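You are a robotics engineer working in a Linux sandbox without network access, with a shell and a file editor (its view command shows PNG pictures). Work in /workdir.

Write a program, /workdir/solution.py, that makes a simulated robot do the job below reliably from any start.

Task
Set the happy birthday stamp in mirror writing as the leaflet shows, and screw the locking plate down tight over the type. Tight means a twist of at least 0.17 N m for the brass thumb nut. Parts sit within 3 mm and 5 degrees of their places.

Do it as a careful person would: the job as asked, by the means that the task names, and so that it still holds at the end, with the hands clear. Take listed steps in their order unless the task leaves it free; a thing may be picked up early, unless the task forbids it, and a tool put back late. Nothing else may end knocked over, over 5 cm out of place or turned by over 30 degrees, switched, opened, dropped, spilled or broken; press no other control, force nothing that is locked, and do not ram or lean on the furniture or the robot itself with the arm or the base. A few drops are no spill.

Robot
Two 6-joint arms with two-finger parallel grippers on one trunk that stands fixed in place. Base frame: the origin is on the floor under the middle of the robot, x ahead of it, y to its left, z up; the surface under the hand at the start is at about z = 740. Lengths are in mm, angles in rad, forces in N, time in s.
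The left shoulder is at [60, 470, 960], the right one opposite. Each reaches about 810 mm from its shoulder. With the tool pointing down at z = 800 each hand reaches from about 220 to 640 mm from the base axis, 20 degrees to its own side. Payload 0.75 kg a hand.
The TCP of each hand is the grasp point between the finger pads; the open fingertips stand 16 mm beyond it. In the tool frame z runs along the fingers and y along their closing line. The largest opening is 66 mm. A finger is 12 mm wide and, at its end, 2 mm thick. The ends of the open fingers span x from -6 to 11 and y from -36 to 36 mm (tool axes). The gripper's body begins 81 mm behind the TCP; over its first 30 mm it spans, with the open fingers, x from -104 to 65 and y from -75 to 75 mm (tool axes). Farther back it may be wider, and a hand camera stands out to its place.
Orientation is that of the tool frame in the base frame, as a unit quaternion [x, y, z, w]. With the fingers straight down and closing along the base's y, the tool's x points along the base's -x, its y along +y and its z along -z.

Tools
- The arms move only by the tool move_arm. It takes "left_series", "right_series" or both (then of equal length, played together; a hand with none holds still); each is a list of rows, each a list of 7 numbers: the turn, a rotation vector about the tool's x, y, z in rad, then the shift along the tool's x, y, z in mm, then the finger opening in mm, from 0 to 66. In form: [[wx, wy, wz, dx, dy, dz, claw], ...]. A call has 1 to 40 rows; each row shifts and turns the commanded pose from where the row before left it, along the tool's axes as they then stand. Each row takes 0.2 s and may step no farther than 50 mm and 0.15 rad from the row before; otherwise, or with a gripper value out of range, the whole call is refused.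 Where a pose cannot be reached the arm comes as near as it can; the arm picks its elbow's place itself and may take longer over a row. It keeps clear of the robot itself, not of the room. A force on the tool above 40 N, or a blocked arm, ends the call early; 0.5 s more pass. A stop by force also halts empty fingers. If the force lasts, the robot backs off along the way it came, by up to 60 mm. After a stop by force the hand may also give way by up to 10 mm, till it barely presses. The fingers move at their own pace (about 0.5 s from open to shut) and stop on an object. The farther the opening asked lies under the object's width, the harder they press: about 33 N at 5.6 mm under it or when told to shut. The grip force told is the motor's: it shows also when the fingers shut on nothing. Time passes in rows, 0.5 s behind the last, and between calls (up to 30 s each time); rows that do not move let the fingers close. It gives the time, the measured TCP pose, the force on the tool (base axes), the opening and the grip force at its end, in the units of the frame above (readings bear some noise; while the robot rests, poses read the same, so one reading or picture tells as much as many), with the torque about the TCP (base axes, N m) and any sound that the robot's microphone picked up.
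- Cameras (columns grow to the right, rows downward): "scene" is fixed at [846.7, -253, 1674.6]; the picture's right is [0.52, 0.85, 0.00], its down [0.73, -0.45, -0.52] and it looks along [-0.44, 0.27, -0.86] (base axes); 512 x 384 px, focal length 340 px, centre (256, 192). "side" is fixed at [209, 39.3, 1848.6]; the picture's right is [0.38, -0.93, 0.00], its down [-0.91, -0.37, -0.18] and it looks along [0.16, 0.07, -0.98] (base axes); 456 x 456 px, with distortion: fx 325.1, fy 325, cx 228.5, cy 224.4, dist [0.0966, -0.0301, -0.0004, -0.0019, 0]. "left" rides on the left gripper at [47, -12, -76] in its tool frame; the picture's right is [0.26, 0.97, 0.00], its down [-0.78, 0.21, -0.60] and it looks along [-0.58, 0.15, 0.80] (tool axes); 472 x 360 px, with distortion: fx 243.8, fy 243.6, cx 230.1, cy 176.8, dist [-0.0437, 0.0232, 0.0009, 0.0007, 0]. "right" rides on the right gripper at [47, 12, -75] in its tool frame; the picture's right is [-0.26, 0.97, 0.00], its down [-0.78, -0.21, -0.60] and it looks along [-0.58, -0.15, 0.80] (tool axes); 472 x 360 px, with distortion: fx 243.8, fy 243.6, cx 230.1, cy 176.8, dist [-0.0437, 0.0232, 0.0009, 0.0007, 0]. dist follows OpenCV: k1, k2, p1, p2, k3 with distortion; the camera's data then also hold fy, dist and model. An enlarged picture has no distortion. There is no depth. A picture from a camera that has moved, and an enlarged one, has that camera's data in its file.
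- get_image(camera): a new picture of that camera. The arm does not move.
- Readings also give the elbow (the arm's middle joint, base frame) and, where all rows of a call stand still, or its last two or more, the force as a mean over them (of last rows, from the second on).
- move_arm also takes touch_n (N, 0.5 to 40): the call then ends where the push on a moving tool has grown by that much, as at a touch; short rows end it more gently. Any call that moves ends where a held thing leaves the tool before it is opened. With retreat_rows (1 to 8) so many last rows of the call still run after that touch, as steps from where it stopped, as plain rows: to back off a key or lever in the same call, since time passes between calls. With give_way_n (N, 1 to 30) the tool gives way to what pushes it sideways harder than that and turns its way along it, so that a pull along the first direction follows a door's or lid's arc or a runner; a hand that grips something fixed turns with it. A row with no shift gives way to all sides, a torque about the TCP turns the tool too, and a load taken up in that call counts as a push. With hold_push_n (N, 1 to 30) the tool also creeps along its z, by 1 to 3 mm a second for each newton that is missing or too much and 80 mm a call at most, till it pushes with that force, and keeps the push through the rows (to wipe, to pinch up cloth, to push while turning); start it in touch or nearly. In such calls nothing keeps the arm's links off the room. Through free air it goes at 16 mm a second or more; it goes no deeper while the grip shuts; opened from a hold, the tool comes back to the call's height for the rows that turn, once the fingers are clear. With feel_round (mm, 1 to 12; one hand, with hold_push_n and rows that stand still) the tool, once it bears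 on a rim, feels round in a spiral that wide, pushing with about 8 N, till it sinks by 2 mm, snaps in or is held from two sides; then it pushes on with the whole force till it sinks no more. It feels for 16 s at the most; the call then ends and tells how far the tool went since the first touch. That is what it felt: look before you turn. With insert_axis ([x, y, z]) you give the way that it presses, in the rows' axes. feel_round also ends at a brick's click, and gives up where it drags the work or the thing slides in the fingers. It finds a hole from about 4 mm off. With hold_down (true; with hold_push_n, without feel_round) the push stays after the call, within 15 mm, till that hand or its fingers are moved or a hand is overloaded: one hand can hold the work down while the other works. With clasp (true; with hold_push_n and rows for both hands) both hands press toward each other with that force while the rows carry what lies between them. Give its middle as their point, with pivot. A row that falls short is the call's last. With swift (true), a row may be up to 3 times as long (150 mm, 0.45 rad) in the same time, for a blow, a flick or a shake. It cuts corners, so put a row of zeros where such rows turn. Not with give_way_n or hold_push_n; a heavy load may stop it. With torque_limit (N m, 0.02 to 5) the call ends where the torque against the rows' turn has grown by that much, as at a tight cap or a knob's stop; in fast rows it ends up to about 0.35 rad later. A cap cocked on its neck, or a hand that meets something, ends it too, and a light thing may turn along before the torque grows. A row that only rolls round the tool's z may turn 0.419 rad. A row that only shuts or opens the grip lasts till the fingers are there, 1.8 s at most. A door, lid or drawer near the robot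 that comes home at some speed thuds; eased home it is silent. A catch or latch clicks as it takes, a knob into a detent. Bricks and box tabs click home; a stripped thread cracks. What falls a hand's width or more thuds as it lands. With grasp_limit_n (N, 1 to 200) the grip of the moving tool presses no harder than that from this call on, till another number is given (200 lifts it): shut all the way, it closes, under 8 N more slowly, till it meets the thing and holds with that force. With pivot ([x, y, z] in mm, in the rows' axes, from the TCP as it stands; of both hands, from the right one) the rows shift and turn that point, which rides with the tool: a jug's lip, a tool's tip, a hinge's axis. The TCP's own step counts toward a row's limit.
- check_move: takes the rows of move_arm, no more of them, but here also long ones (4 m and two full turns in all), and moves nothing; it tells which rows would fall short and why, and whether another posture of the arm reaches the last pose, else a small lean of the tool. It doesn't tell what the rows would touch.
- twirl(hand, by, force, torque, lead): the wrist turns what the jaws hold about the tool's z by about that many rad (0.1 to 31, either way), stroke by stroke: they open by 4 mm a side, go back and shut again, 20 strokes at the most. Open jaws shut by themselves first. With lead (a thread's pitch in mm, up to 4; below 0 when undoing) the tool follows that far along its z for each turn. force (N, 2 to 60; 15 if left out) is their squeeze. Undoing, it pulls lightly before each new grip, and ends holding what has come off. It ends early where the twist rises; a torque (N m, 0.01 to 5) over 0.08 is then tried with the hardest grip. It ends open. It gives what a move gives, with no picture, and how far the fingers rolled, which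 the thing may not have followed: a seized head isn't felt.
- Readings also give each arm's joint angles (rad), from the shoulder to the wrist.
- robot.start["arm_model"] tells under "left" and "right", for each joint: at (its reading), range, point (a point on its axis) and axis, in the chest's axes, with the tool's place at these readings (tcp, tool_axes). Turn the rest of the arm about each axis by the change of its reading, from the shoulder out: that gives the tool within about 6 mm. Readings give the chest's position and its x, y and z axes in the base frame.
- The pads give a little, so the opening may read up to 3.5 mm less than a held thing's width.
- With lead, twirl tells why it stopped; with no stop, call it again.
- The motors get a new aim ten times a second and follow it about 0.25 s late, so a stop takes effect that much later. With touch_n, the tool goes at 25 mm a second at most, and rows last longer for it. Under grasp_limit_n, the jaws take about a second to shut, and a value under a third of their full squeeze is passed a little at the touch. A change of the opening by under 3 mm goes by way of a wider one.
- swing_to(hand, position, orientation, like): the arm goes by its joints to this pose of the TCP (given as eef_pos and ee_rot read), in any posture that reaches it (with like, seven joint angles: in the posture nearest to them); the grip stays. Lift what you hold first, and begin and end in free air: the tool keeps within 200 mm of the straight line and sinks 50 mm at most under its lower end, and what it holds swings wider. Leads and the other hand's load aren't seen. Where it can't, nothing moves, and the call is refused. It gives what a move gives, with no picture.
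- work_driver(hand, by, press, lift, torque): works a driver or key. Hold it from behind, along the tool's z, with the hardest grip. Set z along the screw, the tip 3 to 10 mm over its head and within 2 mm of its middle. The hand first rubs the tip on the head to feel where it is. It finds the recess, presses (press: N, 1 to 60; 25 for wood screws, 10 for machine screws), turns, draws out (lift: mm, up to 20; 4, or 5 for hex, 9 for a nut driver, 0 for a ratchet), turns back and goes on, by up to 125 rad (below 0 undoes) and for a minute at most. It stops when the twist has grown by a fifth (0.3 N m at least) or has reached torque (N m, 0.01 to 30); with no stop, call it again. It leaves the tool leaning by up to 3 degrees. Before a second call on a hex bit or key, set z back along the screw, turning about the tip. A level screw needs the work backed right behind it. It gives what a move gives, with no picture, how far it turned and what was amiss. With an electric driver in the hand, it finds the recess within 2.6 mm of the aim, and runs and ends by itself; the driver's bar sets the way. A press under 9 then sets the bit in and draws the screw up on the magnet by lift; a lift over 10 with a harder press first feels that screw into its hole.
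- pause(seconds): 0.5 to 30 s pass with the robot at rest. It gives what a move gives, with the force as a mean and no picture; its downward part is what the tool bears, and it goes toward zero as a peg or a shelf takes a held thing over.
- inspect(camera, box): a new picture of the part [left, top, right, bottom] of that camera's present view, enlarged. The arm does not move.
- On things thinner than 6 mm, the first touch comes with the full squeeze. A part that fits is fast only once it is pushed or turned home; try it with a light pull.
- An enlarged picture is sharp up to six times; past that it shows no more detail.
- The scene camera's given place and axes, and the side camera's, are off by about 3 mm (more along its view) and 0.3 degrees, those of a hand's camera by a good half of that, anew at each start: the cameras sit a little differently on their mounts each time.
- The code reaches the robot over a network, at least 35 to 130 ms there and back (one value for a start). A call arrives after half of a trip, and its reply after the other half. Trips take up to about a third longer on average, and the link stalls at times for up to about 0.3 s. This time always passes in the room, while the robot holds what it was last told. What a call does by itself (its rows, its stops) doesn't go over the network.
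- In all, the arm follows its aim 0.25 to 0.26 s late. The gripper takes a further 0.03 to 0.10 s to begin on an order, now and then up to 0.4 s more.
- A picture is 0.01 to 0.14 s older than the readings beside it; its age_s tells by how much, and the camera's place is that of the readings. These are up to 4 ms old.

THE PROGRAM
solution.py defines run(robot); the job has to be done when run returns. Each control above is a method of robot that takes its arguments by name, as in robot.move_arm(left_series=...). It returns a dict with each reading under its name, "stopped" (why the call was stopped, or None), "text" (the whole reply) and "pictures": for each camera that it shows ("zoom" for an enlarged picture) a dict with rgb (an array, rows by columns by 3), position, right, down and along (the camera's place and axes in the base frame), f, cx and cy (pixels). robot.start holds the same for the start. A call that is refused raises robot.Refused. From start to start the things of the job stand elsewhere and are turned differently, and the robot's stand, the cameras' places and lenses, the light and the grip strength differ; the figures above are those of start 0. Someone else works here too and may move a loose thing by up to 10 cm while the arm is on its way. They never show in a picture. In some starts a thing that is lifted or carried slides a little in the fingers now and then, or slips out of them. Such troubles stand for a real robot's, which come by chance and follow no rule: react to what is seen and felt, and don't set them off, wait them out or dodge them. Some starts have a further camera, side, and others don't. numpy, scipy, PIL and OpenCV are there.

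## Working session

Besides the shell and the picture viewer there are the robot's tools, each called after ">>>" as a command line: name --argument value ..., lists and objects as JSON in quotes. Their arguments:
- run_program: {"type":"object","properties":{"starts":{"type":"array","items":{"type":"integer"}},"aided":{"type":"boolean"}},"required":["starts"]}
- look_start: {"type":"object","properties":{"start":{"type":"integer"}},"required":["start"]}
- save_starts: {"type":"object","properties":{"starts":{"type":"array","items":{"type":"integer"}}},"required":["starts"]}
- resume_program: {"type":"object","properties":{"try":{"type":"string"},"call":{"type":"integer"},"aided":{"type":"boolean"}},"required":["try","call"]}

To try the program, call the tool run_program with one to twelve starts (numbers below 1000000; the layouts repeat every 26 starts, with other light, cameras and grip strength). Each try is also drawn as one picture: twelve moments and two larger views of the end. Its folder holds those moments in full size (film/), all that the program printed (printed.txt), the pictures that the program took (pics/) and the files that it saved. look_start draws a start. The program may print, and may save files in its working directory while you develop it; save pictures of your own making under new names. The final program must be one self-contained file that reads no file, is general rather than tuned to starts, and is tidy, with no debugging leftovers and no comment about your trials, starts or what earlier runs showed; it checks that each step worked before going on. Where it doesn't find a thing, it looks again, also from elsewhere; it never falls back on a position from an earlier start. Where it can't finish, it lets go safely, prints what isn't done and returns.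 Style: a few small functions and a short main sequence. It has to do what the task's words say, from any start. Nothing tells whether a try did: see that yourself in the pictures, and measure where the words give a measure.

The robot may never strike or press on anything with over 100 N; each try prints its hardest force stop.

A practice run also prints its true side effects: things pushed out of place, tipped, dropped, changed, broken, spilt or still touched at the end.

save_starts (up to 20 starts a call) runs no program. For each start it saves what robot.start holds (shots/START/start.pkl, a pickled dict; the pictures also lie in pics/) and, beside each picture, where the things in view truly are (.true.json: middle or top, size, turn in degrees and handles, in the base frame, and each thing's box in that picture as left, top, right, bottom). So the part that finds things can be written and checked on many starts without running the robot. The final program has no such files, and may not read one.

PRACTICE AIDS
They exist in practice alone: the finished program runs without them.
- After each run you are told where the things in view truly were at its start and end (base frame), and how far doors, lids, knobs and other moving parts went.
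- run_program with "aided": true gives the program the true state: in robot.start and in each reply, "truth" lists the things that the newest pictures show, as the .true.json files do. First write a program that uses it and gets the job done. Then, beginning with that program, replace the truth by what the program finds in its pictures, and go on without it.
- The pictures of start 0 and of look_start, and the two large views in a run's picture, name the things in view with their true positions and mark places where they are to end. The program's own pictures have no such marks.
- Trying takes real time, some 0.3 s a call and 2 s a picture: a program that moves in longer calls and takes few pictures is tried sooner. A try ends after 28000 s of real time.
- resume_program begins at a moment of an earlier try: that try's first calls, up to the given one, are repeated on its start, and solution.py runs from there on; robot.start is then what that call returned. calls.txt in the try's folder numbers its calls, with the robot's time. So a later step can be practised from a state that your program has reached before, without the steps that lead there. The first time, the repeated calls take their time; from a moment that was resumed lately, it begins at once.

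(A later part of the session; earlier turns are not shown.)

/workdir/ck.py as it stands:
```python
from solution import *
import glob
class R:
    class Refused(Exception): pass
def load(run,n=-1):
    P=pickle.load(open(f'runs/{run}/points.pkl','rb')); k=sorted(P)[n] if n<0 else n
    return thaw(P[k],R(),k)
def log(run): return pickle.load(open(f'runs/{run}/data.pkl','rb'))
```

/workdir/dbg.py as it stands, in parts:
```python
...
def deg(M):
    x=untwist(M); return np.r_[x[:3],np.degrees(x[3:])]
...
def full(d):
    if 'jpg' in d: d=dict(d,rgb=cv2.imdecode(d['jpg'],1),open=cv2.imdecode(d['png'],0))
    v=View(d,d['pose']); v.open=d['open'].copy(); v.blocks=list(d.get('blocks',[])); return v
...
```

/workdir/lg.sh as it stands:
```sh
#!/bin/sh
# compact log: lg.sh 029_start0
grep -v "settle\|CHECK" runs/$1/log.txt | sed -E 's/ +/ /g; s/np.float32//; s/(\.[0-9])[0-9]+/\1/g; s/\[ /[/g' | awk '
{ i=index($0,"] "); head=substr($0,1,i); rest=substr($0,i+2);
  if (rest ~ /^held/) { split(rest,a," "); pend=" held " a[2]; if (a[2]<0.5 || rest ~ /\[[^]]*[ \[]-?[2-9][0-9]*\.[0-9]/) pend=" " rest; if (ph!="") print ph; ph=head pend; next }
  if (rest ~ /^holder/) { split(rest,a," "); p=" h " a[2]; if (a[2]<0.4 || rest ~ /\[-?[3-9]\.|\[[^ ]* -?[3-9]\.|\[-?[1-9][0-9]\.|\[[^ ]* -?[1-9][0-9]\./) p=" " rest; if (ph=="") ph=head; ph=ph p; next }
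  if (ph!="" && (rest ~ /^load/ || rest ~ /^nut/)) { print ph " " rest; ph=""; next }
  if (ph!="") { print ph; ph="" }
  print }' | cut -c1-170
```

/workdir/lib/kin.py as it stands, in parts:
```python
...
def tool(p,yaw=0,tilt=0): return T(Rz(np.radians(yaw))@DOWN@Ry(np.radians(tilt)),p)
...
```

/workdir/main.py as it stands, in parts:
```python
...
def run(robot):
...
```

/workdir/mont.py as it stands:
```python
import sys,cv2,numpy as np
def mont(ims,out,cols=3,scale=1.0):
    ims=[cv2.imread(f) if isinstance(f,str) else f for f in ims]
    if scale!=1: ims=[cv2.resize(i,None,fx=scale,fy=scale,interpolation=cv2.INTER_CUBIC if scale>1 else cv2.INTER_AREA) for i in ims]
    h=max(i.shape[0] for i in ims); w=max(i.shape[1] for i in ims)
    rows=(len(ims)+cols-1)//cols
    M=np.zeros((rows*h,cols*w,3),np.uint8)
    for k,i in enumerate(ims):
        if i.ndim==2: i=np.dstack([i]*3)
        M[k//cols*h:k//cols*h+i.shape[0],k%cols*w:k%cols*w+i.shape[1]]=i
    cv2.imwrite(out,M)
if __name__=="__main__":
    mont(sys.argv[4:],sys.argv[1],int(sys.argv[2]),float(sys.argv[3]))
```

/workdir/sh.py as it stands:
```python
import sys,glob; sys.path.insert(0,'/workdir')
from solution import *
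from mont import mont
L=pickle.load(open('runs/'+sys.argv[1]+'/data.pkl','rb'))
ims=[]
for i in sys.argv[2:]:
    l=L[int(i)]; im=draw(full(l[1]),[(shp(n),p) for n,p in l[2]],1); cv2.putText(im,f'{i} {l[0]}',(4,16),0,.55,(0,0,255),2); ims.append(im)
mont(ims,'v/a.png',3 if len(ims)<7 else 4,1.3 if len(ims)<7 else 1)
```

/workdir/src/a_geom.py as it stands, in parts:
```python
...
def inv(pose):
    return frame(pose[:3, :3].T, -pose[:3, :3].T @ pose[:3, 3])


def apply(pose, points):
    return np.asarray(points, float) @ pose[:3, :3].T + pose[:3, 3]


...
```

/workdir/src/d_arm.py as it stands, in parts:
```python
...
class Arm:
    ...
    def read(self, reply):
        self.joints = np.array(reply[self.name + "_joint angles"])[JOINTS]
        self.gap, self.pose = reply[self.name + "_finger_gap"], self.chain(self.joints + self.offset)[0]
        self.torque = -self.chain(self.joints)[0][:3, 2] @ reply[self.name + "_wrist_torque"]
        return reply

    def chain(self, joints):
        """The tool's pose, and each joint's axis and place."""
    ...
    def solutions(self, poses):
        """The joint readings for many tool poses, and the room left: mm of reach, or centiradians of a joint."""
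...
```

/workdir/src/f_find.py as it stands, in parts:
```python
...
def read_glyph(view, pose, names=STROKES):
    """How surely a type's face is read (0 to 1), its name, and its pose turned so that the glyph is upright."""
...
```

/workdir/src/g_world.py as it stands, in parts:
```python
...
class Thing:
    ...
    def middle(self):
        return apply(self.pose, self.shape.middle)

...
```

```bash
cd /workdir; grep -n "stopped" runs/032_start6/log.txt | cut -c1-220 | head; ./lg.sh 032_start4 | grep -v "witness \[" | sed -E 's/held 0.[4-9]+ (\[[^]]*\] [0-9.]+)?//' | awk '/\[11[0-9] /{p=1} p' | cut -c1-130 | head -170
```

```text
484:[199 t1210 c602] stopped stopped in row 14 (right hand): the torque grew by the amount asked; the commanded pose is now the measured one
517:[210 t1326 c644] stopped stopped in row 23 (left hand): the torque grew by the amount asked; the commanded pose is now the measured one
[110 t628 c318] hover 0.7 [2.7 0.7 -1. -0.0 -1.6 0.0]
[110 t634 c323] held 0.7
[111 t636 c325] h 0.6 load [-1.8 0.3 45.1 0.1 0.2 -0.1]
[112 t638 c327] h 0.6 load [-2.0 -0.6 7.1 -0.1 0.2 -0.4]
[113 t643 c329] h 0.5 load [-0.3 0.4 0.1 -0.0 0.1 -0.0]
[114 t646 c332] h 0.7
[115 t646 c332] SET T 0.7 [-0.1 0.4 0.4 0.3 0.5 -0.0] 0.8 T
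[115 t646 c332] plan R [538. 5. 765.] right 9.6 True tilt 30.1 370
[116 t656 c335] hover 0.6 [-0.3 -0.9 -0.1 -0.2 1.6 0.6]
[116 t661 c339] held 0.3 [-2.8 -0.1 -1.2 -0.0 0.3 -0.0] 14.0
[117 t665 c341]  h 0.5 load [-1.0 2.1 40.2 0.0 0.1 -0.1]
[118 t668 c343]  h 0.4 load [0.5 3.0 8.1 0.1 -0.0 0.4]
[119 t672 c345] held 0.3 [0.1 0.0 0.0 0.0 0.1 -0.0] 14.0 h 0.4 load [-0.6 0.6 -0.1 -0.8 0.1 -0.7]
[120 t676 c348] h 0.5
[121 t676 c348] SET R 0.7 [1.0 0.2 1.2 0.5 0.8 -0.1] 0.8 R
[121 t676 c348] plan I [640. -141. 764.] right 8.6 True tilt 30.4 250
[122 t679 c350] hover 0.6 [-2.1 1.0 0.5 0.1 -0.3 -2.2]
[122 t684 c354] GONE 0.0
[123 t684 c354] plan I [638. -142. 765.] right 8.1 True tilt 30.7 250
[123 t686 c355] resync [1.5 25.3 -36.1 -16.1 21.7 16.5]
[124 t686 c357] hover 0.1 [-4.7 0.2 -10.0 -0.7 0.5 -0.6]
[125 t686 c357] plan None [414. -345. 751.] right 15.9 False tilt 47.9 175
[126 t700 c359] hover 0.6 [-1.7 -1.7 2.1 0.4 0.8 -0.1]
[126 t700 c359] look round visit
[127 t705 c361] look round visit
[128 t712 c363] look round visit
[129 t719 c365] look round visit
[130 t722 c367] look round visit
[131 t729 c369] look round visit
[132 t732 c371] look round comb
[132 t743 c376] witness 0.2 N93 0.2 T89 [454. 152. 759.]
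[132 t743 c376] witness 0.2 N93 [483. 152. 759.]
[132 t743 c376] witness 0.2 T93 0.2 T179 [454. 122. 759.]
[132 t743 c376] witness 0.2 N92 [484. 122. 759.]
[132 t743 c376] witness 0.1 T2 [425. 93. 759.]
[132 t743 c376] witness 0.4 T90 0.3 T1 0.2 T96 0.3 T6 0.2 T100 0.2 T6 [454. 93. 759.]
[132 t743 c376] witness 0.2 T173 0.3 T165 0.3 T165 0.4 T90 0.3 N67 0.2 N118 [454. 64. 759.]
[132 t743 c376] witness 0.1 T163 0.1 T162 0.1 N121 0.1 T20 0.1 T23 [454. 34. 759.]
[134 t777 c377] resync [-14.3 -1.1 -7.1 3.4 0.8 -22.0]
[134 t784 c382] witness 0.1 T176 0.1 T94 0.1 N92 0.1 T6 [455. -31. 759.]
[134 t784 c382] witness 0.0 T93 [455. -61. 759.]
[136 t784 c382] plan None [447. 62. 767.] left 77.3 False tilt 3.8 449
[137 t824 c385] hover 0.4 [6.6 -5.9 2.7 0.4 -0.1 -0.9]
[137 t830 c389] missed 0.1
[137 t832 c391] plan None [447. 79. 767.] left 149.5 False tilt 0.4 448
[138 t836 c393] hover 0.4 [7.1 -0.3 4.3 -0.0 -0.5 0.3]
[138 t841 c397] missed 18.6
[138 t844 c399] look round visit
[139 t850 c401] look round comb
[139 t853 c402] resync [-2.6 -12.0 22.4 5.3 -1.8 -0.1]
[139 t856 c406] witness 0.1 T100 [513. 152. 759.]
[139 t856 c406] witness 0.2 T95 [454. 122. 759.]
[139 t856 c406] witness 0.0 T2 [484. 122. 759.]
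[139 t856 c406] witness 0.1 T155 [513. 122. 759.]
[139 t856 c406] witness 0.4 T92 0.3 T2 0.3 T1 0.4 T98 0.2 T100 [454. 93. 759.]
[139 t856 c406] witness 0.0 T158 0.1 T2 0.0 T4 [513. 93. 759.]
[139 t856 c406] witness 0.3 T156 0.4 T90 0.1 T158 0.2 T25 0.1 T3 0.2 N72 [454. 63. 759.]
[139 t856 c406] witness 0.0 T90 [513. 64. 759.]
[139 t856 c406] witness 0.2 T2 0.2 T2 [454. 34. 759.]
[139 t856 c406] witness 0.0 N89 [513. 34. 759.]
[141 t896 c411] witness 0.1 T169 0.2 T92 0.1 T155 [455. -31. 759.]
[143 t896 c411] plan None [454. 50. 770.] left 34.0 False tilt 14.9 233
[144 t934 c414] hover 0.5 [2.6 10.5 -0.0 -0.2 0.3 0.7]
[144 t934 c414] plan None [454. 60. 765.] left 150.9 False tilt 9.8 229
[145 t938 c416] hover 0.5 [2.2 1.7 -0.7 0.1 0.2 1.3]
[145 t943 c420] missed 18.9
[145 t946 c422] plan None [454. 83. 770.] left 26.7 False tilt 9.0 226
[146 t949 c424] hover 0.4 [2.3 9.0 -2.5 -0.3 1.1 1.9]
[146 t954 c428] missed 0.0
[146 t957 c430] look round visit
[147 t959 c432] doubt [502. 110. 760.]
[147 t966 c436] witness 0.1 T176 0.2 T2 0.2 T3 [502. 110. 759.]
[149 t966 c436] look round comb
[149 t972 c440] witness 0.1 T101 0.1 T106 [513. 152. 759.]
[149 t972 c440] witness 0.2 T96 [454. 122. 759.]
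[149 t972 c440] witness 0.0 T5 0.0 N178 [484. 122. 759.]
[149 t972 c440] witness 0.1 T164 0.0 T26 0.0 T22 0.0 T159 [513. 122. 759.]
[149 t972 c440] witness 0.4 T91 0.2 T1 0.2 T6 0.2 T4 [454. 93. 759.]
[149 t972 c440] witness 0.0 T3 0.0 T5 0.0 T163 [513. 93. 759.]
[149 t972 c440] witness 0.1 T156 0.1 T156 0.2 T1 0.1 T68 0.3 N71 0.2 T158 [454. 64. 759.]
[149 t972 c440] witness 0.1 T67 0.2 T1 0.2 T2 [454. 34. 759.]
[151 t1012 c445] witness 0.3 T93 0.1 T175 [455. -31. 759.]
[153 t1012 c445] plan nut [456. 54. 775.] right 135.2 False tilt 40.5 243
[154 t1043 c447] hover 0.0 [0.8 -0.3 -1.2 -1.0 1.1 0.3]
[155 t1043 c447] plan None [454. 83. 770.] left 26.8 False tilt 9.7 226
[156 t1064 c450] hover 0.5 [7.1 -3.9 -0.4 -0.1 0.2 1.7]
[156 t1070 c454] missed 18.7
[156 t1072 c456] look round visit
[157 t1075 c458] doubt [458. 159. 759.]
[157 t1085 c462] witness 0.1 N90 0.1 T176 0.1 T116 0.1 N91 [458. 159. 759.]
[159 t1085 c462] look round comb
[159 t1091 c466] witness 0.1 T93 0.1 T179 [454. 122. 759.]
[159 t1091 c466] witness 0.0 T7 0.0 T100 0.0 T91 0.0 T3 0.0 N29 [483. 122. 759.]
[159 t1091 c466] witness 0.0 T163 0.0 T4 0.0 T2 0.0 T24 0.1 T24 [513. 123. 759.]
[159 t1091 c466] witness 0.3 T2 0.2 T4 0.3 T93 0.3 T175 0.1 T172 0.1 T35 [454. 93. 759.]
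[159 t1091 c466] witness 0.0 T163 0.0 T3 0.0 T3 0.0 T9 0.0 N69 0.0 T1 [513. 93. 759.]
[159 t1091 c466] witness 0.3 T92 0.1 N69 0.3 T164 0.1 T5 [454. 64. 759.]
[159 t1091 c466] witness 0.2 T2 0.2 T3 0.2 T2 0.1 T70 0.1 T100 0.2 T136 [454. 34. 759.]
[159 t1091 c466] witness 0.0 N73 [513. 34. 759.]
[161 t1131 c471] witness 0.2 T92 0.1 T173 [455. -31. 759.]
[163 t1131 c471] plan None [456. 53. 769.] left 78.0 False tilt 19.5 224
[164 t1169 c474] hover 0.4 [5.3 8.7 -0.7 0.8 -0.9 1.5 ]
[164 t1169 c474] plan None [455. 61. 762.] left 150.0 False tilt 5.8 448
[165 t1179 c476] hover 0.4 [0.5 4.0 3.4 -2.1 -1.9 1.9]
[165 t1185 c480] missed 0.4
[165 t1188 c482] plan None [458. 91. 788.] left 8.0 False tilt 1.5 51
[166 t1195 c484] hover 0.4 [5.1 8.3 -7.5 0.3 -0.6 -0.1]
[166 t1195 c484] plan None [450. 96. 781.] left 8.0 False tilt 1.8 51
[167 t1198 c486] hover 0.4 [0.1 -0.2 -1.8 -0.9 -1.7 0.1]
[167 t1203 c489] missed 0.1
[167 t1206 c491] look round visit
[168 t1208 c493] doubt [456. 159. 759.]
[168 t1221 c497] witness 0.1 N92 0.1 T174 0.1 T96 0.1 T114 [456. 159. 759.]
[170 t1221 c497] look round comb
[170 t1228 c501] witness 0.2 T90 [454. 152. 759.]
[170 t1228 c501] witness 0.2 T94 [454. 122. 759.]
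[170 t1228 c501] witness 0.1 T4 0.1 T4 0.0 T73 0.0 T101 0.0 T75 0.0 T89 [484. 122. 759.]
[170 t1228 c501] witness 0.0 T150 0.0 T22 0.0 T27 0.1 T4 0.1 T3 [513. 122. 759.]
[170 t1228 c501] witness 0.3 T94 0.2 T2 0.2 T3 0.2 T2 [454. 93. 759.]
[170 t1228 c501] witness 0.0 T163 0.0 T27 0.0 T6 0.1 T3 0.0 T163 [513. 93. 759.]
[170 t1228 c501] witness 0.3 T155 0.4 T93 0.2 T24 0.1 T154 0.3 T180 0.2 N69 [454. 64. 759.]
[170 t1228 c501] witness 0.2 T1 0.2 T1 0.2 T88 0.2 T72 [454. 34. 759.]
[172 t1267 c506] witness 0.2 T92 0.1 T171 [455. -31. 759.]
[172 t1267 c506] witness 0.1 T1 [484. -61. 759.]
[174 t1267 c506] plan None [454. 52. 763.] left 41.7 False tilt 26.8 221
[175 t1304 c509] hover 0.5 [2.9 12.0 0.4 -1.0 -2.2 0.2]
[175 t1304 c509] plan None [455. 64. 761.] left 150.0 False tilt 9.1 226
[176 t1308 c511] hover 0.6 [0.1 0.3 -0.2 -0.4 2.3 0.2]
[176 t1314 c515] missed 18.7
[176 t1317 c517] plan None [454. 86. 766.] left 26.0 False tilt 6.4 226
[177 t1320 c519] hover 0.4 [3. 4.6 0.3 0.1 -1.9 -0.0]
[177 t1325 c523] missed 0.0
[177 t1328 c525] look round visit
[178 t1330 c527] look round comb
[178 t1340 c531] witness 0.0 T163 [513. 122. 759.]
[178 t1340 c531] witness 0.2 T98 [454. 93. 759.]
[178 t1340 c531] witness 0.1 T2 0.1 T3 0.1 T1 [513. 93. 759.]
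[178 t1340 c531] witness 0.1 T102 0.2 T3 0.2 T178 [454. 64. 759.]
[178 t1340 c531] witness 0.0 T1 0.0 T2 0.0 T2 [513. 64. 759.]
[178 t1340 c531] witness 0.0 T3 0.0 T1 0.0 T2 [513. 34. 759.]
[180 t1378 c536] witness 0.1 T1 0.0 T3 0.0 T1 [514. 28. 759.]
[180 t1378 c536] witness 0.0 T1 0.1 T2 0.1 T2 [514. -2. 759.]
[180 t1378 c536] witness 0.0 T3 0.1 T2 0.1 T2 [514. -31. 759.]
[182 t1378 c536] look round visit
[183 t1409 c539] doubt [504. 152. 758.]
[183 t1420 c543] witness 0.1 T176 [503. 152. 759.]
[185 t1420 c543] plan flower [501. 80. 772.] left 47.7 False tilt 0.2 161
[186 t1430 c545] hover 0.6 [1.7 0.1 4.7 0.3 -1.0 0.0]
[186 t1436 c549] missed 0.3
[186 t1439 c551] GAVEUP the I could not be taken
```

```bash
cd /workdir; ./lg.sh 032_start14 | grep "^\[23[5-9]\|^\[24[0-1]" | cut -c1-120 | head -50; python - <<'E'
import subprocess
subprocess.run("python sh.py 032_start4 121 122 123 124 132 133; cp v/a.png v/b.png; python sh.py 032_start14 235 236 237 238 239 240",shell=True)
E
python -c "
from PIL import Image
a=Image.open('/workdir/v/a.png');b=Image.open('/workdir/v/b.png');c=Image.new('RGB',(a.width,a.height+b.height));c.paste(b,(0,0));c.paste(a,(0,b.height));c.resize((c.width*4//5,c.height*4//5)).save('/workdir/v/c.png')"
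```

```text
[235 t1156 c637] SET leaf 0.5 [-0.7 -0.6 0.2 -0.1 3.0 0.0] 0.7 T
[235 t1156 c637] look round visit
[236 t1159 c639] look round comb
[236 t1176 c644] witness [431. 113. 759.]
[236 t1176 c644] witness [461. 111. 759.]
[236 t1176 c644] witness [490. 109. 759.]
[236 t1176 c644] witness [520. 107. 759.]
[236 t1176 c644] witness [429. 84. 759.]
[236 t1176 c644] witness [459. 82. 759.]
[236 t1176 c644] witness [488. 80. 759.]
[236 t1176 c644] witness [518. 78. 759.]
[236 t1176 c644] witness [427. 54. 759.]
[236 t1176 c644] witness [516. 48. 759.]
[236 t1176 c644] witness [425. 25. 759.]
[236 t1176 c644] witness [514. 19. 759.]
[236 t1176 c644] witness [423. -5. 759.]
[236 t1176 c644] witness [512. -11. 759.]
[238 t1216 c649] witness [422. -10. 759.]
[238 t1216 c649] witness [510. -17. 759.]
[238 t1216 c649] witness [420. -40. 759.]
[238 t1216 c649] witness [508. -46. 759.]
[238 t1216 c649] witness [418. -69. 759.]
[238 t1216 c649] witness 0.1 T80 0.1 T99 0.1 T100 0.1 T174 [477. -74. 759.]
[238 t1216 c649] witness 0.0 T21 [506. -76. 759.]
[238 t1216 c649] witness [416. -99. 759.]
[238 t1216 c649] witness [445. -101. 759.]
[238 t1216 c649] witness 0.1 T4 [475. -103. 759.]
[238 t1216 c649] witness [504. -105. 759.]
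[238 t1216 c649] witness [414. -129. 759.]
[238 t1216 c649] witness [443. -131. 759.]
[238 t1216 c649] witness [473. -133. 759.]
[238 t1216 c649] witness [502. -135. 759.]
[240 t1216 c649] look round visit
[241 t1248 c651] doubt [533. -85. 776.]
[241 t1260 c655] witness 0.1 T159 0.1 T74 [538. -81. 759.]
```

View /workdir/v/c.png

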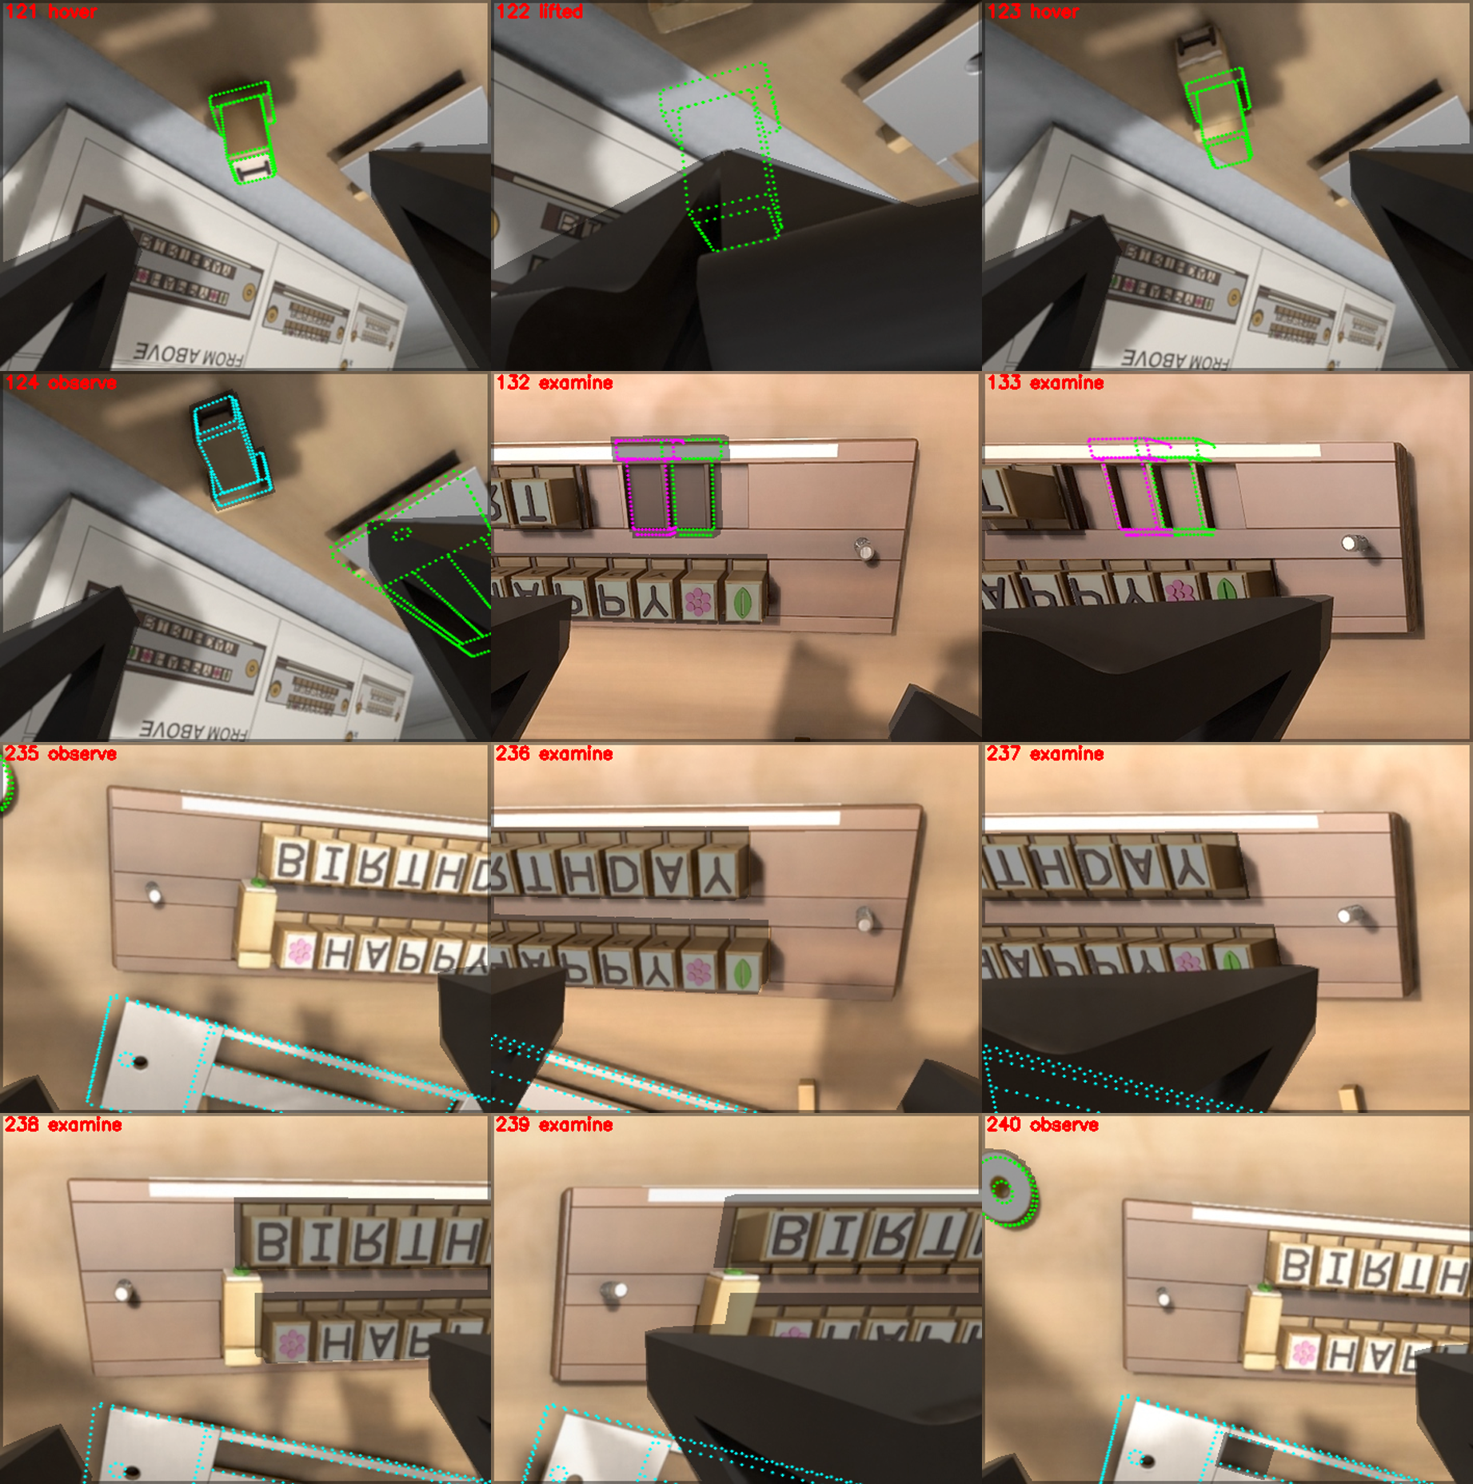

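```bash
cd /workdir; grep -n "resync\|TEXT" runs/032_start6/log.txt | cut -c1-160 | head; for s in 7 2 3 4 6 10 13 14 17; do echo $s $(grep -c resync runs/032_start$s/log.txt); done; grep -h "resync" runs/032_start{7,2,3,10,13,14,17}/log.txt | cut -c1-100 | head -40; cat > an45.py <<'E'
from ck import *
L=log('032_start8'); b=load('032_start8'); 
for i in (131,132):
    l=L[i]; cam=l[1]['pose']; tool=cam@inv(b.arms[1].mount); print(l[0],tool.round(2), 'wrist',apply(tool,-200*Z))
    j=b.arms[1].solutions(tool[None]); print(j)
print(b.arms[1].limits)
L=log('032_start4'); b=load('032_start4'); print([(t.name,t.middle().round()) for t in b.things]); 
v=full(L[123][1]); p=[p for n,p in L[124][2] if n=='TYPE'][-1]; print(deg(p),p[:3,:3].round(2),read_glyph(v,p)[:2])
E
python an45.py
```

```text
71:[61 t358 c157] resync [  4.87  47.03 -85.    -5.52  32.02   5.44]
91:[68 t389 c177] resync [ -2.96 -12.89  27.72  -0.97 -17.58  -2.13]
155:[90 t516 c247] resync [  7.9  -88.06   6.77 -11.69   9.98   9.15]
158:[91 t521 c250] resync [  5.22 -89.55 -10.59 -12.04  18.29  -6.96]
164:[92 t537 c259] resync [ 28.21 -83.21  60.38  28.54  19.43  44.76]
166:[93 t547 c262] resync [  2.5  -86.3    0.1   -5.7    7.34  -6.  ]
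172:[94 t564 c271] resync [ -8.03 -84.11 -12.96  32.17   8.02  -6.66]
174:[95 t573 c274] resync [  2.16 -83.8    0.53  -7.71   9.46  -0.73]
180:[96 t589 c283] resync [-16.85 -71.61 -22.36  43.23  14.86  -5.12]
182:[97 t598 c286] resync [  6.64 -80.58   0.87 -15.38  17.5    2.8 ]
7 4
2 5
3 5
4 6
6 14
10 4
13 4
14 4
17 11
[32 t204 c76] resync [  0.18  -9.52  22.81  -1.34 -17.12  -1.54]
[88 t497 c238] resync [  0.09 -22.71  14.21   3.2   -3.87   2.01]
[151 t822 c420] resync [  1.62   6.57 -28.69 -11.9   18.51  10.15]
[218 t1800 c1098] resync [  9.79 -36.57  21.52  -1.31   7.02  21.31]
[158 t829 c438] resync [  3.57  21.37 -43.91   0.38  11.14   1.23]
[161 t854 c452] resync [ 25.65  77.29 -19.88  -5.75 -65.06  25.89]
[225 t1376 c682] resync [ -0.04 -13.97  25.73   1.79 -13.55  -2.82]
[245 t2922 c2001] resync [ -29.31  127.55 -104.86   -7.21  -33.48 -105.78]
[245 t2927 c2003] resync [ 42.65 -83.71  44.12   0.25  26.94  98.89]
[34 t207 c80] resync [ -0.56 -13.9   25.29   0.57  -5.56  -0.83]
[44 t251 c108] resync [  0.67   8.99 -23.39  -1.19   7.31   0.97]
[113 t627 c315] resync [  2.76  12.38 -26.68  -0.85  15.13   3.3 ]
[145 t790 c413] resync [  5.99 -94.7   -6.78   2.7   -0.17   2.84]
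[146 t794 c416] resync [ -0.44 -95.38   6.16   8.1   -6.28  -9.87]
[28 t170 c68] resync [ -0.03  -8.51  31.21   3.06 -11.71  -1.41]
[160 t909 c457] resync [  9.93   5.08 -22.38  -1.3   13.33   7.78]
[217 t2636 c1761] resync [-22.73  45.45 -34.11  -3.82 -13.54 -59.91]
[217 t2642 c1763] resync [ 24.93 -88.92  52.62   0.7   27.33  77.78]
[42 t247 c99] resync [  1.51 -19.08  27.08  -5.04 -14.27   3.92]
[63 t346 c162] resync [ -2.24 -12.51  24.83  -0.64 -17.51  -2.88]
[246 t3011 c2051] resync [ -32.5   115.14  -93.57   -6.3   -26.58 -107.13]
[246 t3016 c2053] resync [ 44.29 -93.31  50.82  -2.88  32.33  96.17]
[34 t209 c80] resync [  2.98  22.9  -26.07   0.54  13.85   0.94]
[113 t621 c307] resync [ -9.6   20.03 -23.46  -2.62   6.45 -10.53]
[232 t1137 c630] resync [ -1.77 -12.04  22.92  -1.89 -12.    -2.42]
[250 t1331 c676] resync [ -1.95  28.06 -20.82   1.32  -1.34  -1.31]
[33 t219 c78] resync [ -0.33 -14.67  32.81  -0.44 -12.89  -4.23]
[46 t274 c110] resync [  1.72  16.32 -38.13   0.7   19.73   1.45]
[121 t638 c309] resync [  1.62  11.5  -23.2   -0.51  15.58   0.93]
[122 t650 c317] resync [  6.01 -59.43 -15.82 -10.99  17.08  -2.19]
[123 t664 c321] resync [  6.6  -75.91   1.54   2.02  11.4    0.62]
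[124 t681 c330] resync [ -94.21  -18.65    3.12   70.9    11.14 -105.64]
[125 t695 c334] resync [  3.89 -63.38 -11.72 -14.84  16.63 -10.02]
[152 t882 c427] resync [  25.79  119.35   17.12   -4.1  -138.86   37.36]
[159 t923 c447] resync [ -0.48 -21.1   33.84  -2.88 -24.44  -4.77]
[224 t3097 c1998] resync [ -5.21 121.35 -96.88  -4.1  -29.86 -67.64]
[224 t3102 c2000] resync [ 70.05 -92.4   47.58   3.08  30.31 135.84]
hover [[ -0.46   0.01   0.89 263.98]
 [ -0.08   1.    -0.05  33.6 ]
 [ -0.89  -0.09  -0.45 849.62]
 [  0.     0.     0.     1.  ]] wrist [ 86.1   43.49 940.5 ]
(array([[ 1.51,  0.64,  1.77, -1.36,  1.14,  2.46]]), array([41.2]))
hover [[ -0.47   0.02   0.88 264.38]
 [ -0.06   1.    -0.06  33.93]
 [ -0.88  -0.08  -0.46 850.82]
 [  0.     0.     0.     1.  ]] wrist [ 87.69  45.4  943.82]
(array([[ 1.51,  0.63,  1.78, -1.36,  1.13,  2.43]]), array([41.4]))
[[-3.05 -1.82  0.03 -3.05 -1.83 -3.05]
 [ 3.05  1.22  3.11  3.05  2.2   3.05]]
[('plate', array([602.,  34., 759.])), ('A', array([ 356., -390.,  754.])), (None, array([ 414., -345.,  751.])), ('Y', array([ 489., -344.,  756.])), ('I', array([ 640., -141.,  764.])), ('nut', array([ 531., -141.,  755.])), ('nut', array([359.,  52., 754.])), ('H', array([416., 417., 757.])), ('D', array([307., 245., 758.]))]
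[ 639.23 -138.43  742.43   47.73  -80.06   49.38] [[-0.01 -0.89 -0.46]
 [ 0.02  0.46 -0.89]
 [ 1.   -0.01  0.01]] (np.float32(0.7064044), 'T')
```

```bash
cd /workdir; cat > an45.py <<'E'
from ck import *
import re
for s in (8,6,3,17,13,2):
    run=f'032_start{s}'; L=log(run); b=load(run)
    T=open(f'runs/{run}/log.txt').read().split('\n'); arm=None
    for i,l in enumerate(T):
        if ' plan ' in l: arm=b.arms['left' in l]; tilt=l.split('tilt')[1]
        m=re.match(r'\[(\d+) .*resync \[(.*)\]',l)
        if m and arm and abs(float(m[2].split()[1]))>40 and int(m[1])<len(L) and L[int(m[1])][0]=='hover':
            tool=L[int(m[1])][1]['pose']@inv(arm.mount); j=arm.solutions(tool[None])[0][0]; P=arm.chain(j+arm.offset)[2]
            print(s,m[1],arm.name,tilt,'tcp',tool[:3,3].round(),'z',tool[:3,2].round(2),'x',tool[:3,0].round(2),'wrist',P[-1].round(),'elbow',P[2].round(),j.round(2),m[2].split()[1])
E
python an45.py; python -c "
from PIL import Image
a=Image.open('/workdir/runs/032_start8/film/10_784s.png');print(a.size);b=Image.open('/workdir/start0/pics/000_side.png');c=Image.new('RGB',(a.width+b.width,max(a.height,b.height)));c.paste(a,(0,0));c.paste(b,(a.width,0));c.resize((c.width*3//2,c.height*3//2)).save('/workdir/v/c.png')"
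```

```text
8 131 left  62.27 428 tcp [264.  34. 850.] z [ 0.89 -0.05 -0.45] x [-0.46 -0.08 -0.89] wrist [ 86.  43. 940.] elbow [  74.  243. 1164.] [ 1.51  0.64  1.77 -1.36  1.14  2.46] -108.64
8 132 left  61.86 428 tcp [264.  34. 851.] z [ 0.88 -0.06 -0.46] x [-0.47 -0.06 -0.88] wrist [ 88.  45. 944.] elbow [  75.  245. 1167.] [ 1.51  0.63  1.78 -1.36  1.13  2.43] -104.68
8 134 left  60.00 428 tcp [273.  40. 845.] z [ 0.87 -0.08 -0.49] x [-0.49 -0.09 -0.87] wrist [ 99.  56. 942.] elbow [  81.  249. 1171.] [ 1.48  0.61  1.82 -1.39  1.07  2.49] -89.45
8 135 left  60.14 428 tcp [268.  37. 844.] z [ 0.87 -0.06 -0.49] x [-0.49 -0.06 -0.87] wrist [ 94.  48. 941.] elbow [  78.  245. 1167.] [ 1.49  0.63  1.79 -1.35  1.1   2.43] -89.01
8 137 left  59.89 428 tcp [275.  40. 845.] z [ 0.87 -0.08 -0.49] x [-0.5  -0.09 -0.86] wrist [102.  55. 943.] elbow [  82.  249. 1171.] [ 1.47  0.61  1.82 -1.38  1.06  2.48] -89.28
8 138 left  59.86 428 tcp [271.  37. 842.] z [ 0.87 -0.05 -0.49] x [-0.49 -0.06 -0.87] wrist [ 97.  47. 941.] elbow [  80.  245. 1166.] [ 1.48  0.63  1.78 -1.35  1.09  2.43] -83.51
8 140 left  59.93 428 tcp [276.  38. 847.] z [ 0.87 -0.08 -0.49] x [-0.49 -0.09 -0.86] wrist [102.  53. 944.] elbow [  82.  249. 1171.] [ 1.47  0.61  1.81 -1.38  1.07  2.48] -87.45
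8 141 left  61.60 428 tcp [266.  36. 846.] z [ 0.88 -0.06 -0.46] x [-0.47 -0.06 -0.88] wrist [ 89.  47. 939.] elbow [  76.  243. 1165.] [ 1.5   0.64  1.78 -1.37  1.12  2.45] -95.64
8 143 left  59.97 428 tcp [275.  38. 845.] z [ 0.87 -0.08 -0.49] x [-0.49 -0.09 -0.86] wrist [101.  54. 942.] elbow [  82.  249. 1170.] [ 1.47  0.62  1.81 -1.39  1.06  2.48] -88.22
8 144 left  60.22 428 tcp [270.  36. 842.] z [ 0.87 -0.05 -0.49] x [-0.49 -0.06 -0.87] wrist [ 96.  46. 940.] elbow [  79.  244. 1165.] [ 1.49  0.64  1.78 -1.35  1.1   2.43] -84.14
8 146 left  60.04 428 tcp [274.  37. 844.] z [ 0.87 -0.08 -0.49] x [-0.49 -0.09 -0.87] wrist [101.  52. 941.] elbow [  82.  247. 1168.] [ 1.48  0.62  1.8  -1.38  1.07  2.48] -78.87
8 147 left  61.73 428 tcp [265.  37. 847.] z [ 0.88 -0.05 -0.46] x [-0.47 -0.07 -0.88] wrist [ 89.  48. 940.] elbow [  75.  244. 1166.] [ 1.5   0.64  1.79 -1.36  1.13  2.46] -101.28
8 149 left  59.78 428 tcp [275.  39. 845.] z [ 0.87 -0.08 -0.49] x [-0.49 -0.09 -0.87] wrist [101.  56. 942.] elbow [  82.  249. 1171.] [ 1.47  0.61  1.82 -1.39  1.06  2.49] -86.49
6 90 left  59.38 428 tcp [278.  42. 848.] z [ 0.88 -0.04 -0.47] x [-0.48 -0.05 -0.88] wrist [102.  50. 943.] elbow [  82.  247. 1168.] [ 1.46  0.62  1.8  -1.31  1.15  2.46] -88.06
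6 91 left  58.62 428 tcp [288.  50. 815.] z [ 0.86  0.02 -0.52] x [-0.52 -0.02 -0.86] wrist [117.  46. 918.] elbow [  92.  233. 1151.] [ 1.43  0.69  1.77 -1.26  1.13  2.44] -89.55
6 93 left  60.12 428 tcp [277.  45. 849.] z [ 0.88 -0.06 -0.46] x [-0.47 -0.08 -0.88] wrist [101.  57. 942.] elbow [  82.  250. 1171.] [ 1.46  0.6   1.83 -1.34  1.14  2.52] -86.3
6 95 left  59.65 428 tcp [280.  46. 848.] z [ 0.88 -0.05 -0.47] x [-0.47 -0.08 -0.88] wrist [104.  56. 943.] elbow [  83.  250. 1171.] [ 1.46  0.6   1.83 -1.33  1.14  2.52] -83.8
6 97 left  59.56 428 tcp [280.  46. 849.] z [ 0.88 -0.06 -0.47] x [-0.47 -0.08 -0.88] wrist [104.  58. 943.] elbow [  83.  250. 1172.] [ 1.46  0.6   1.83 -1.34  1.13  2.52] -80.58
6 98 left  58.65 428 tcp [286.  51. 811.] z [ 0.86  0.01 -0.52] x [-0.51 -0.02 -0.86] wrist [115.  48. 914.] elbow [  91.  232. 1150.] [ 1.43  0.7   1.78 -1.27  1.12  2.45] -88.59
3 145 left  60.08 428 tcp [266.  30. 851.] z [ 0.87 -0.06 -0.49] x [-0.49 -0.07 -0.87] wrist [ 92.  41. 948.] elbow [  77.  246. 1167.] [ 1.47  0.62  1.78 -1.23  1.09  2.37] -94.7
3 146 left  50.16 311 tcp [284.  43. 810.] z [ 0.77  0.02 -0.64] x [-0.64  0.   -0.77] wrist [131.  38. 938.] elbow [  98.  239. 1157.] [ 1.38  0.66  1.74 -1.06  0.98  2.16] -95.38
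17 122 left  59.00 428 tcp [282. -10. 843.] z [ 0.87 -0.03 -0.49] x [-0.49 -0.05 -0.87] wrist [108.  -4. 941.] elbow [  85.  222. 1137.] [ 1.46  0.74  1.53 -1.25  1.21  2.24] -59.43
17 123 right  58.43 428 tcp [277.  10. 844.] z [ 0.86  0.03 -0.51] x [-0.51  0.06 -0.86] wrist [105.   3. 945.] elbow [  83. -224. 1140.] [ 1.52  0.74  1.54 -1.29  1.14  2.29] -75.91
17 125 left  60.65 428 tcp [281.  -8. 845.] z [ 0.89 -0.04 -0.46] x [-0.46 -0.05 -0.88] wrist [104.  -1. 938.] elbow [  83.  222. 1137.] [ 1.47  0.74  1.55 -1.28  1.23  2.26] -63.38
17 152 left  0.10 274 tcp [371.   3. 824.] z [ 0.02 -0.01 -1.  ] x [1.   0.01 0.02] wrist [ 368.    6. 1023.] elbow [ 208.  246. 1106.] [ 0.98  0.86  0.98 -0.01  1.33 -2.16] 119.35
2 161 right  1.62 51 tcp [349.  -5. 822.] z [-0.01  0.03 -1.  ] x [-0.01  1.    0.03] wrist [ 351.  -10. 1022.] elbow [ 199. -250. 1120.] [ 1.02  0.83  1.08 -0.05  1.25  2.61] 77.29
(640, 400)
```

View /workdir/v/c.png

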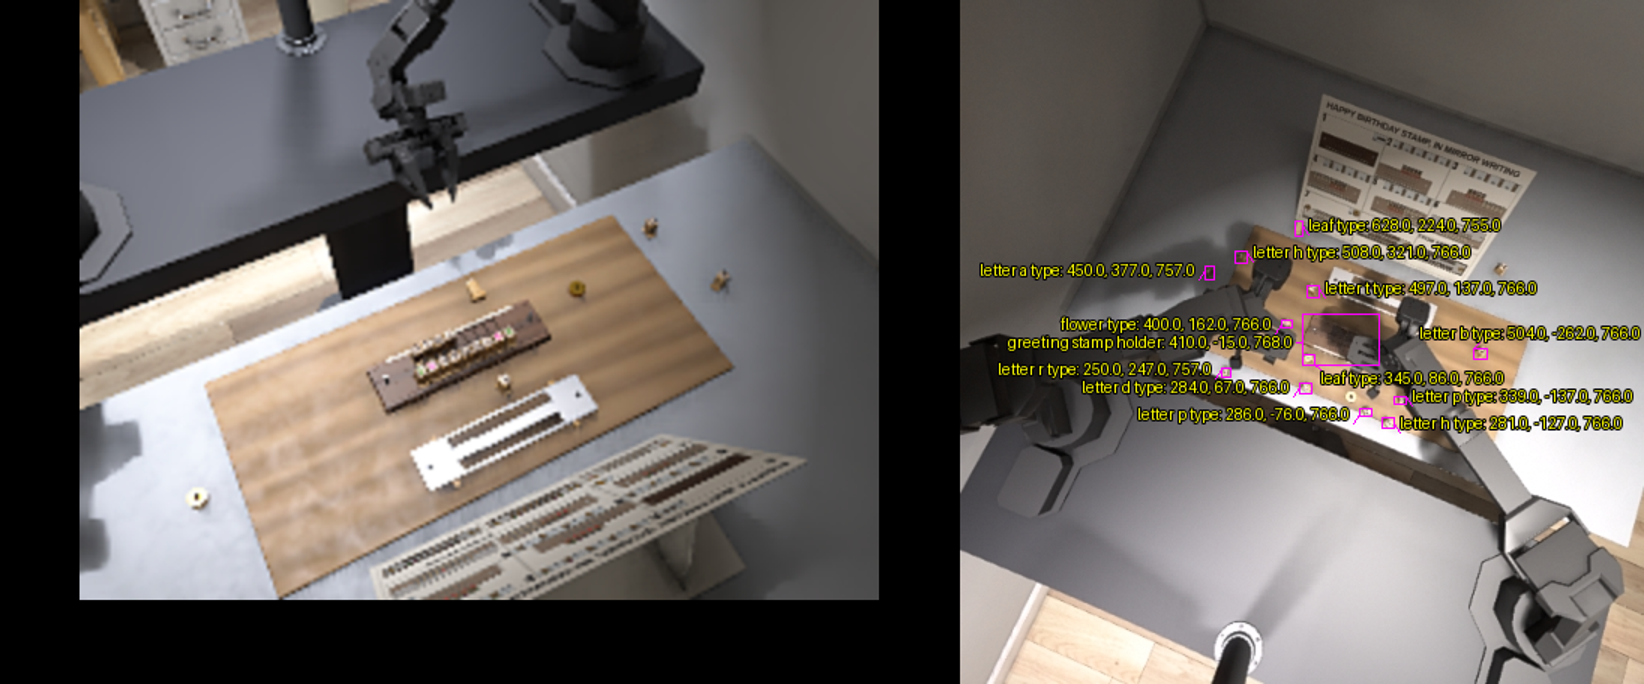

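```bash
cd /workdir; ./lg.sh 032_start17 | grep -B7 -A3 "resync \[25.7"; echo; ./lg.sh 032_start2 | grep -B8 -A3 "resync \[25.6"; echo;  ./lg.sh 032_start6 | grep -B4 -A2 "resync \[4.8"; ./lg.sh 032_start17 | grep -A22 "^\[121 t638"; grep -A3 "^\[21[0-9].*CHECK" runs/032_start6/log.txt | head; grep " stud " runs/032_start*/log.txt | cut -c1-90
```

```text
[150 t855 c418] held 0.6
[151 t855 c418] rest 0 1.9
[151 t867 c421] held 0.5
[151 t867 c421] rest 0 1.9
[151 t870 c422] put [-0.4 1.1 -0.2 0.2 0.0 0.0]
[152 t874 c426] hover 0.7 [-0.2 1.1 -0.8 0.0 0.0 0.2]
[152 t874 c426] plan Y [367. 3. 764.] left 1.4 True tilt 0.1 274
[152 t882 c427] resync [25.7 119.3 17.1 -4.1 -138.8 37.3]
[153 t889 c430] hover 0.6 [-1.2 1.2 0.7 -0.3 0.5 0.6 ]
[153 t896 c435] held 0.6
[154 t900 c437] held 0.5 h 0.7 load [-2.1 0.1 42.4 0.7 0.1 0.1]

[159 t830 c440] hover 0.6 [3.2 0.9 3.4 -0.5 -0.1 0.2]
[159 t835 c444] held 0.5
[160 t835 c444] rest 0 4.1
[160 t841 c446] held 0.5
[160 t841 c446] rest 0 4.1
[160 t843 c447] put [-0.4 -2.8 -1.6 -0.2 0.0 -0.1]
[161 t847 c451] hover 0.5 [-2.1 -3.0 -0.7 1.5 0.5 0.4]
[161 t847 c451] plan None [350. -2. 764.] right 8.0 False tilt 1.6 51
[161 t854 c452] resync [25.6 77.2 -19.8 -5.7 -65.0 25.8]
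[162 t859 c455] hover 0.6 [1.8 -0.9 -0.4 -1.9 0.1 -2.3]
[162 t859 c455] plan A [352. -3. 764.] left 1.4 True tilt 0.8 274
[163 t871 c458] hover 0.6 [-1.4 -0.2 0.7 -0.6 0.9 1.6]

[59 t338 c148] SET H 0.6 [0.4 0.1 1.6 0.1 0.8 1.0] 0.7 H
[59 t338 c148] plan flower [627. 340. 765.] left 11.1 True tilt 19.6 383
[60 t348 c151] hover 0.6 [0.5 0.0 -1.8 -0.2 0.5 -0.3 ]
[60 t354 c156] held 0.6
[61 t358 c157] resync [4.8 47.0 -85. -5.5 32.0 5.4]
[61 t358 c159] held 0.6 h 0.7 load [0.4 6.3 25.4 1.0 -1.2 -0.9]
[62 t361 c161] held 0.6 h 0.7 load [-1.8 -1.3 16.4 -0.2 0.1 -0.2]
[121 t638 c309] resync [1.6 11.5 -23.2 -0.5 15.5 0.9]
[121 t638 c311] held 0.5
[121 t638 c311] rest 0 0.2
[121 t641 c312] put [1.0 0.9 1.8 0.3 0.0 -0.0]
[122 t645 c316] hover 0.6 [1.2 0.9 1.6 -0.2 -1. -0.1]
[122 t645 c316] plan None [365. 3. 755.] left 15.4 False tilt 59.0 428
[122 t650 c317] resync [6.0 -59.4 -15.8 -10.9 17.0 -2.1]
[123 t651 c319] hover 0.6 [0.8 1.7 3.8 0.2 -0.5 -0.1]
[123 t651 c319] plan H [362. 2. 754.] right 16.7 False tilt 58.4 428
[123 t664 c321] resync [6.6 -75.9 1.5 2.0 11.4 0.6]
[124 t664 c323] hover 0.6 [-2.2 -4.4 -1.8 1.1 1.8 1.0]
[124 t672 c327] missed 0.1
[124 t676 c329] look round visit
[124 t681 c330] resync [-94.2 -18.6 3.1 70.9 11.1 -105.6]
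[125 t686 c333] plan None [369. 4. 756.] left 15.8 False tilt 60.6 428
[125 t695 c334] resync [3.8 -63.3 -11.7 -14.8 16.6 -10.0]
[126 t696 c336] hover 0.5 [3.7 2.0 6.8 0.0 -2.1 -0.1]
[126 t704 c342] held 0.5 [0.1 0.0 -2.1 -0.0 0.1 0.3] 13.9
[127 t704 c342] rest 0 1.1
[127 t712 c344] held 0.6
[127 t712 c344] rest 0 1.1
[127 t714 c345] put [1.5 -1.7 -0.7 -0.4 -0.8 0.0]
[128 t720 c349] hover 0.7 [0.7 -2.6 -1.0 -0.3 0.4 0.0]
[128 t720 c349] plan H [368. 2. 764.] left 1.4 True tilt 0.5 397
[129 t723 c351] hover 0.6 [3.2 0.9 0.3 -0.0 0.4 0.7]
[210 t1329 c647] CHECKPOINT 647
[210 t1334 c649]   holder 0.60 [-0.05 -0.14 -0.11 -0.15  0.42 -0.09]
[210 t1337 c650]   settle [-1.26 -0.29  0.61]
[210 t1338 c651]   stud right 23.70 2.40 120
runs/032_start10/log.txt:[197 t1240 c598]   stud right 23.40 2.39 120
runs/032_start10/log.txt:[197 t1248 c602]   stud left 23.30 -2.27 360
runs/032_start13/log.txt:[226 t1340 c675]   stud right 23.80 2.34 120
runs/032_start13/log.txt:[226 t1351 c679]   stud left 23.50 -2.29 360
runs/032_start17/log.txt:[160 t947 c455]   stud right 4.90 -2.28 22
runs/032_start17/log.txt:[204 t1341 c631]   stud right 23.60 2.86 120
runs/032_start17/log.txt:[204 t1348 c635]   stud left 23.30 -1.78 360
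runs/032_start2/log.txt:[225 t1382 c687]   stud right 23.40 2.41 120
runs/032_start2/log.txt:[225 t1388 c691]   stud left 23.60 -2.14 360
runs/032_start3/log.txt:[206 t1272 c643]   stud right 23.60 2.37 120
runs/032_start3/log.txt:[206 t1278 c647]   stud left 23.50 -2.21 360
runs/032_start6/log.txt:[210 t1338 c651]   stud right 23.70 2.40 120
runs/032_start6/log.txt:[210 t1349 c656]   stud left 23.80 -2.25 360
runs/032_start7/log.txt:[198 t1211 c591]   stud right 24.00 2.58 120
runs/032_start7/log.txt:[198 t1218 c595]   stud left 23.30 -2.25 360
```

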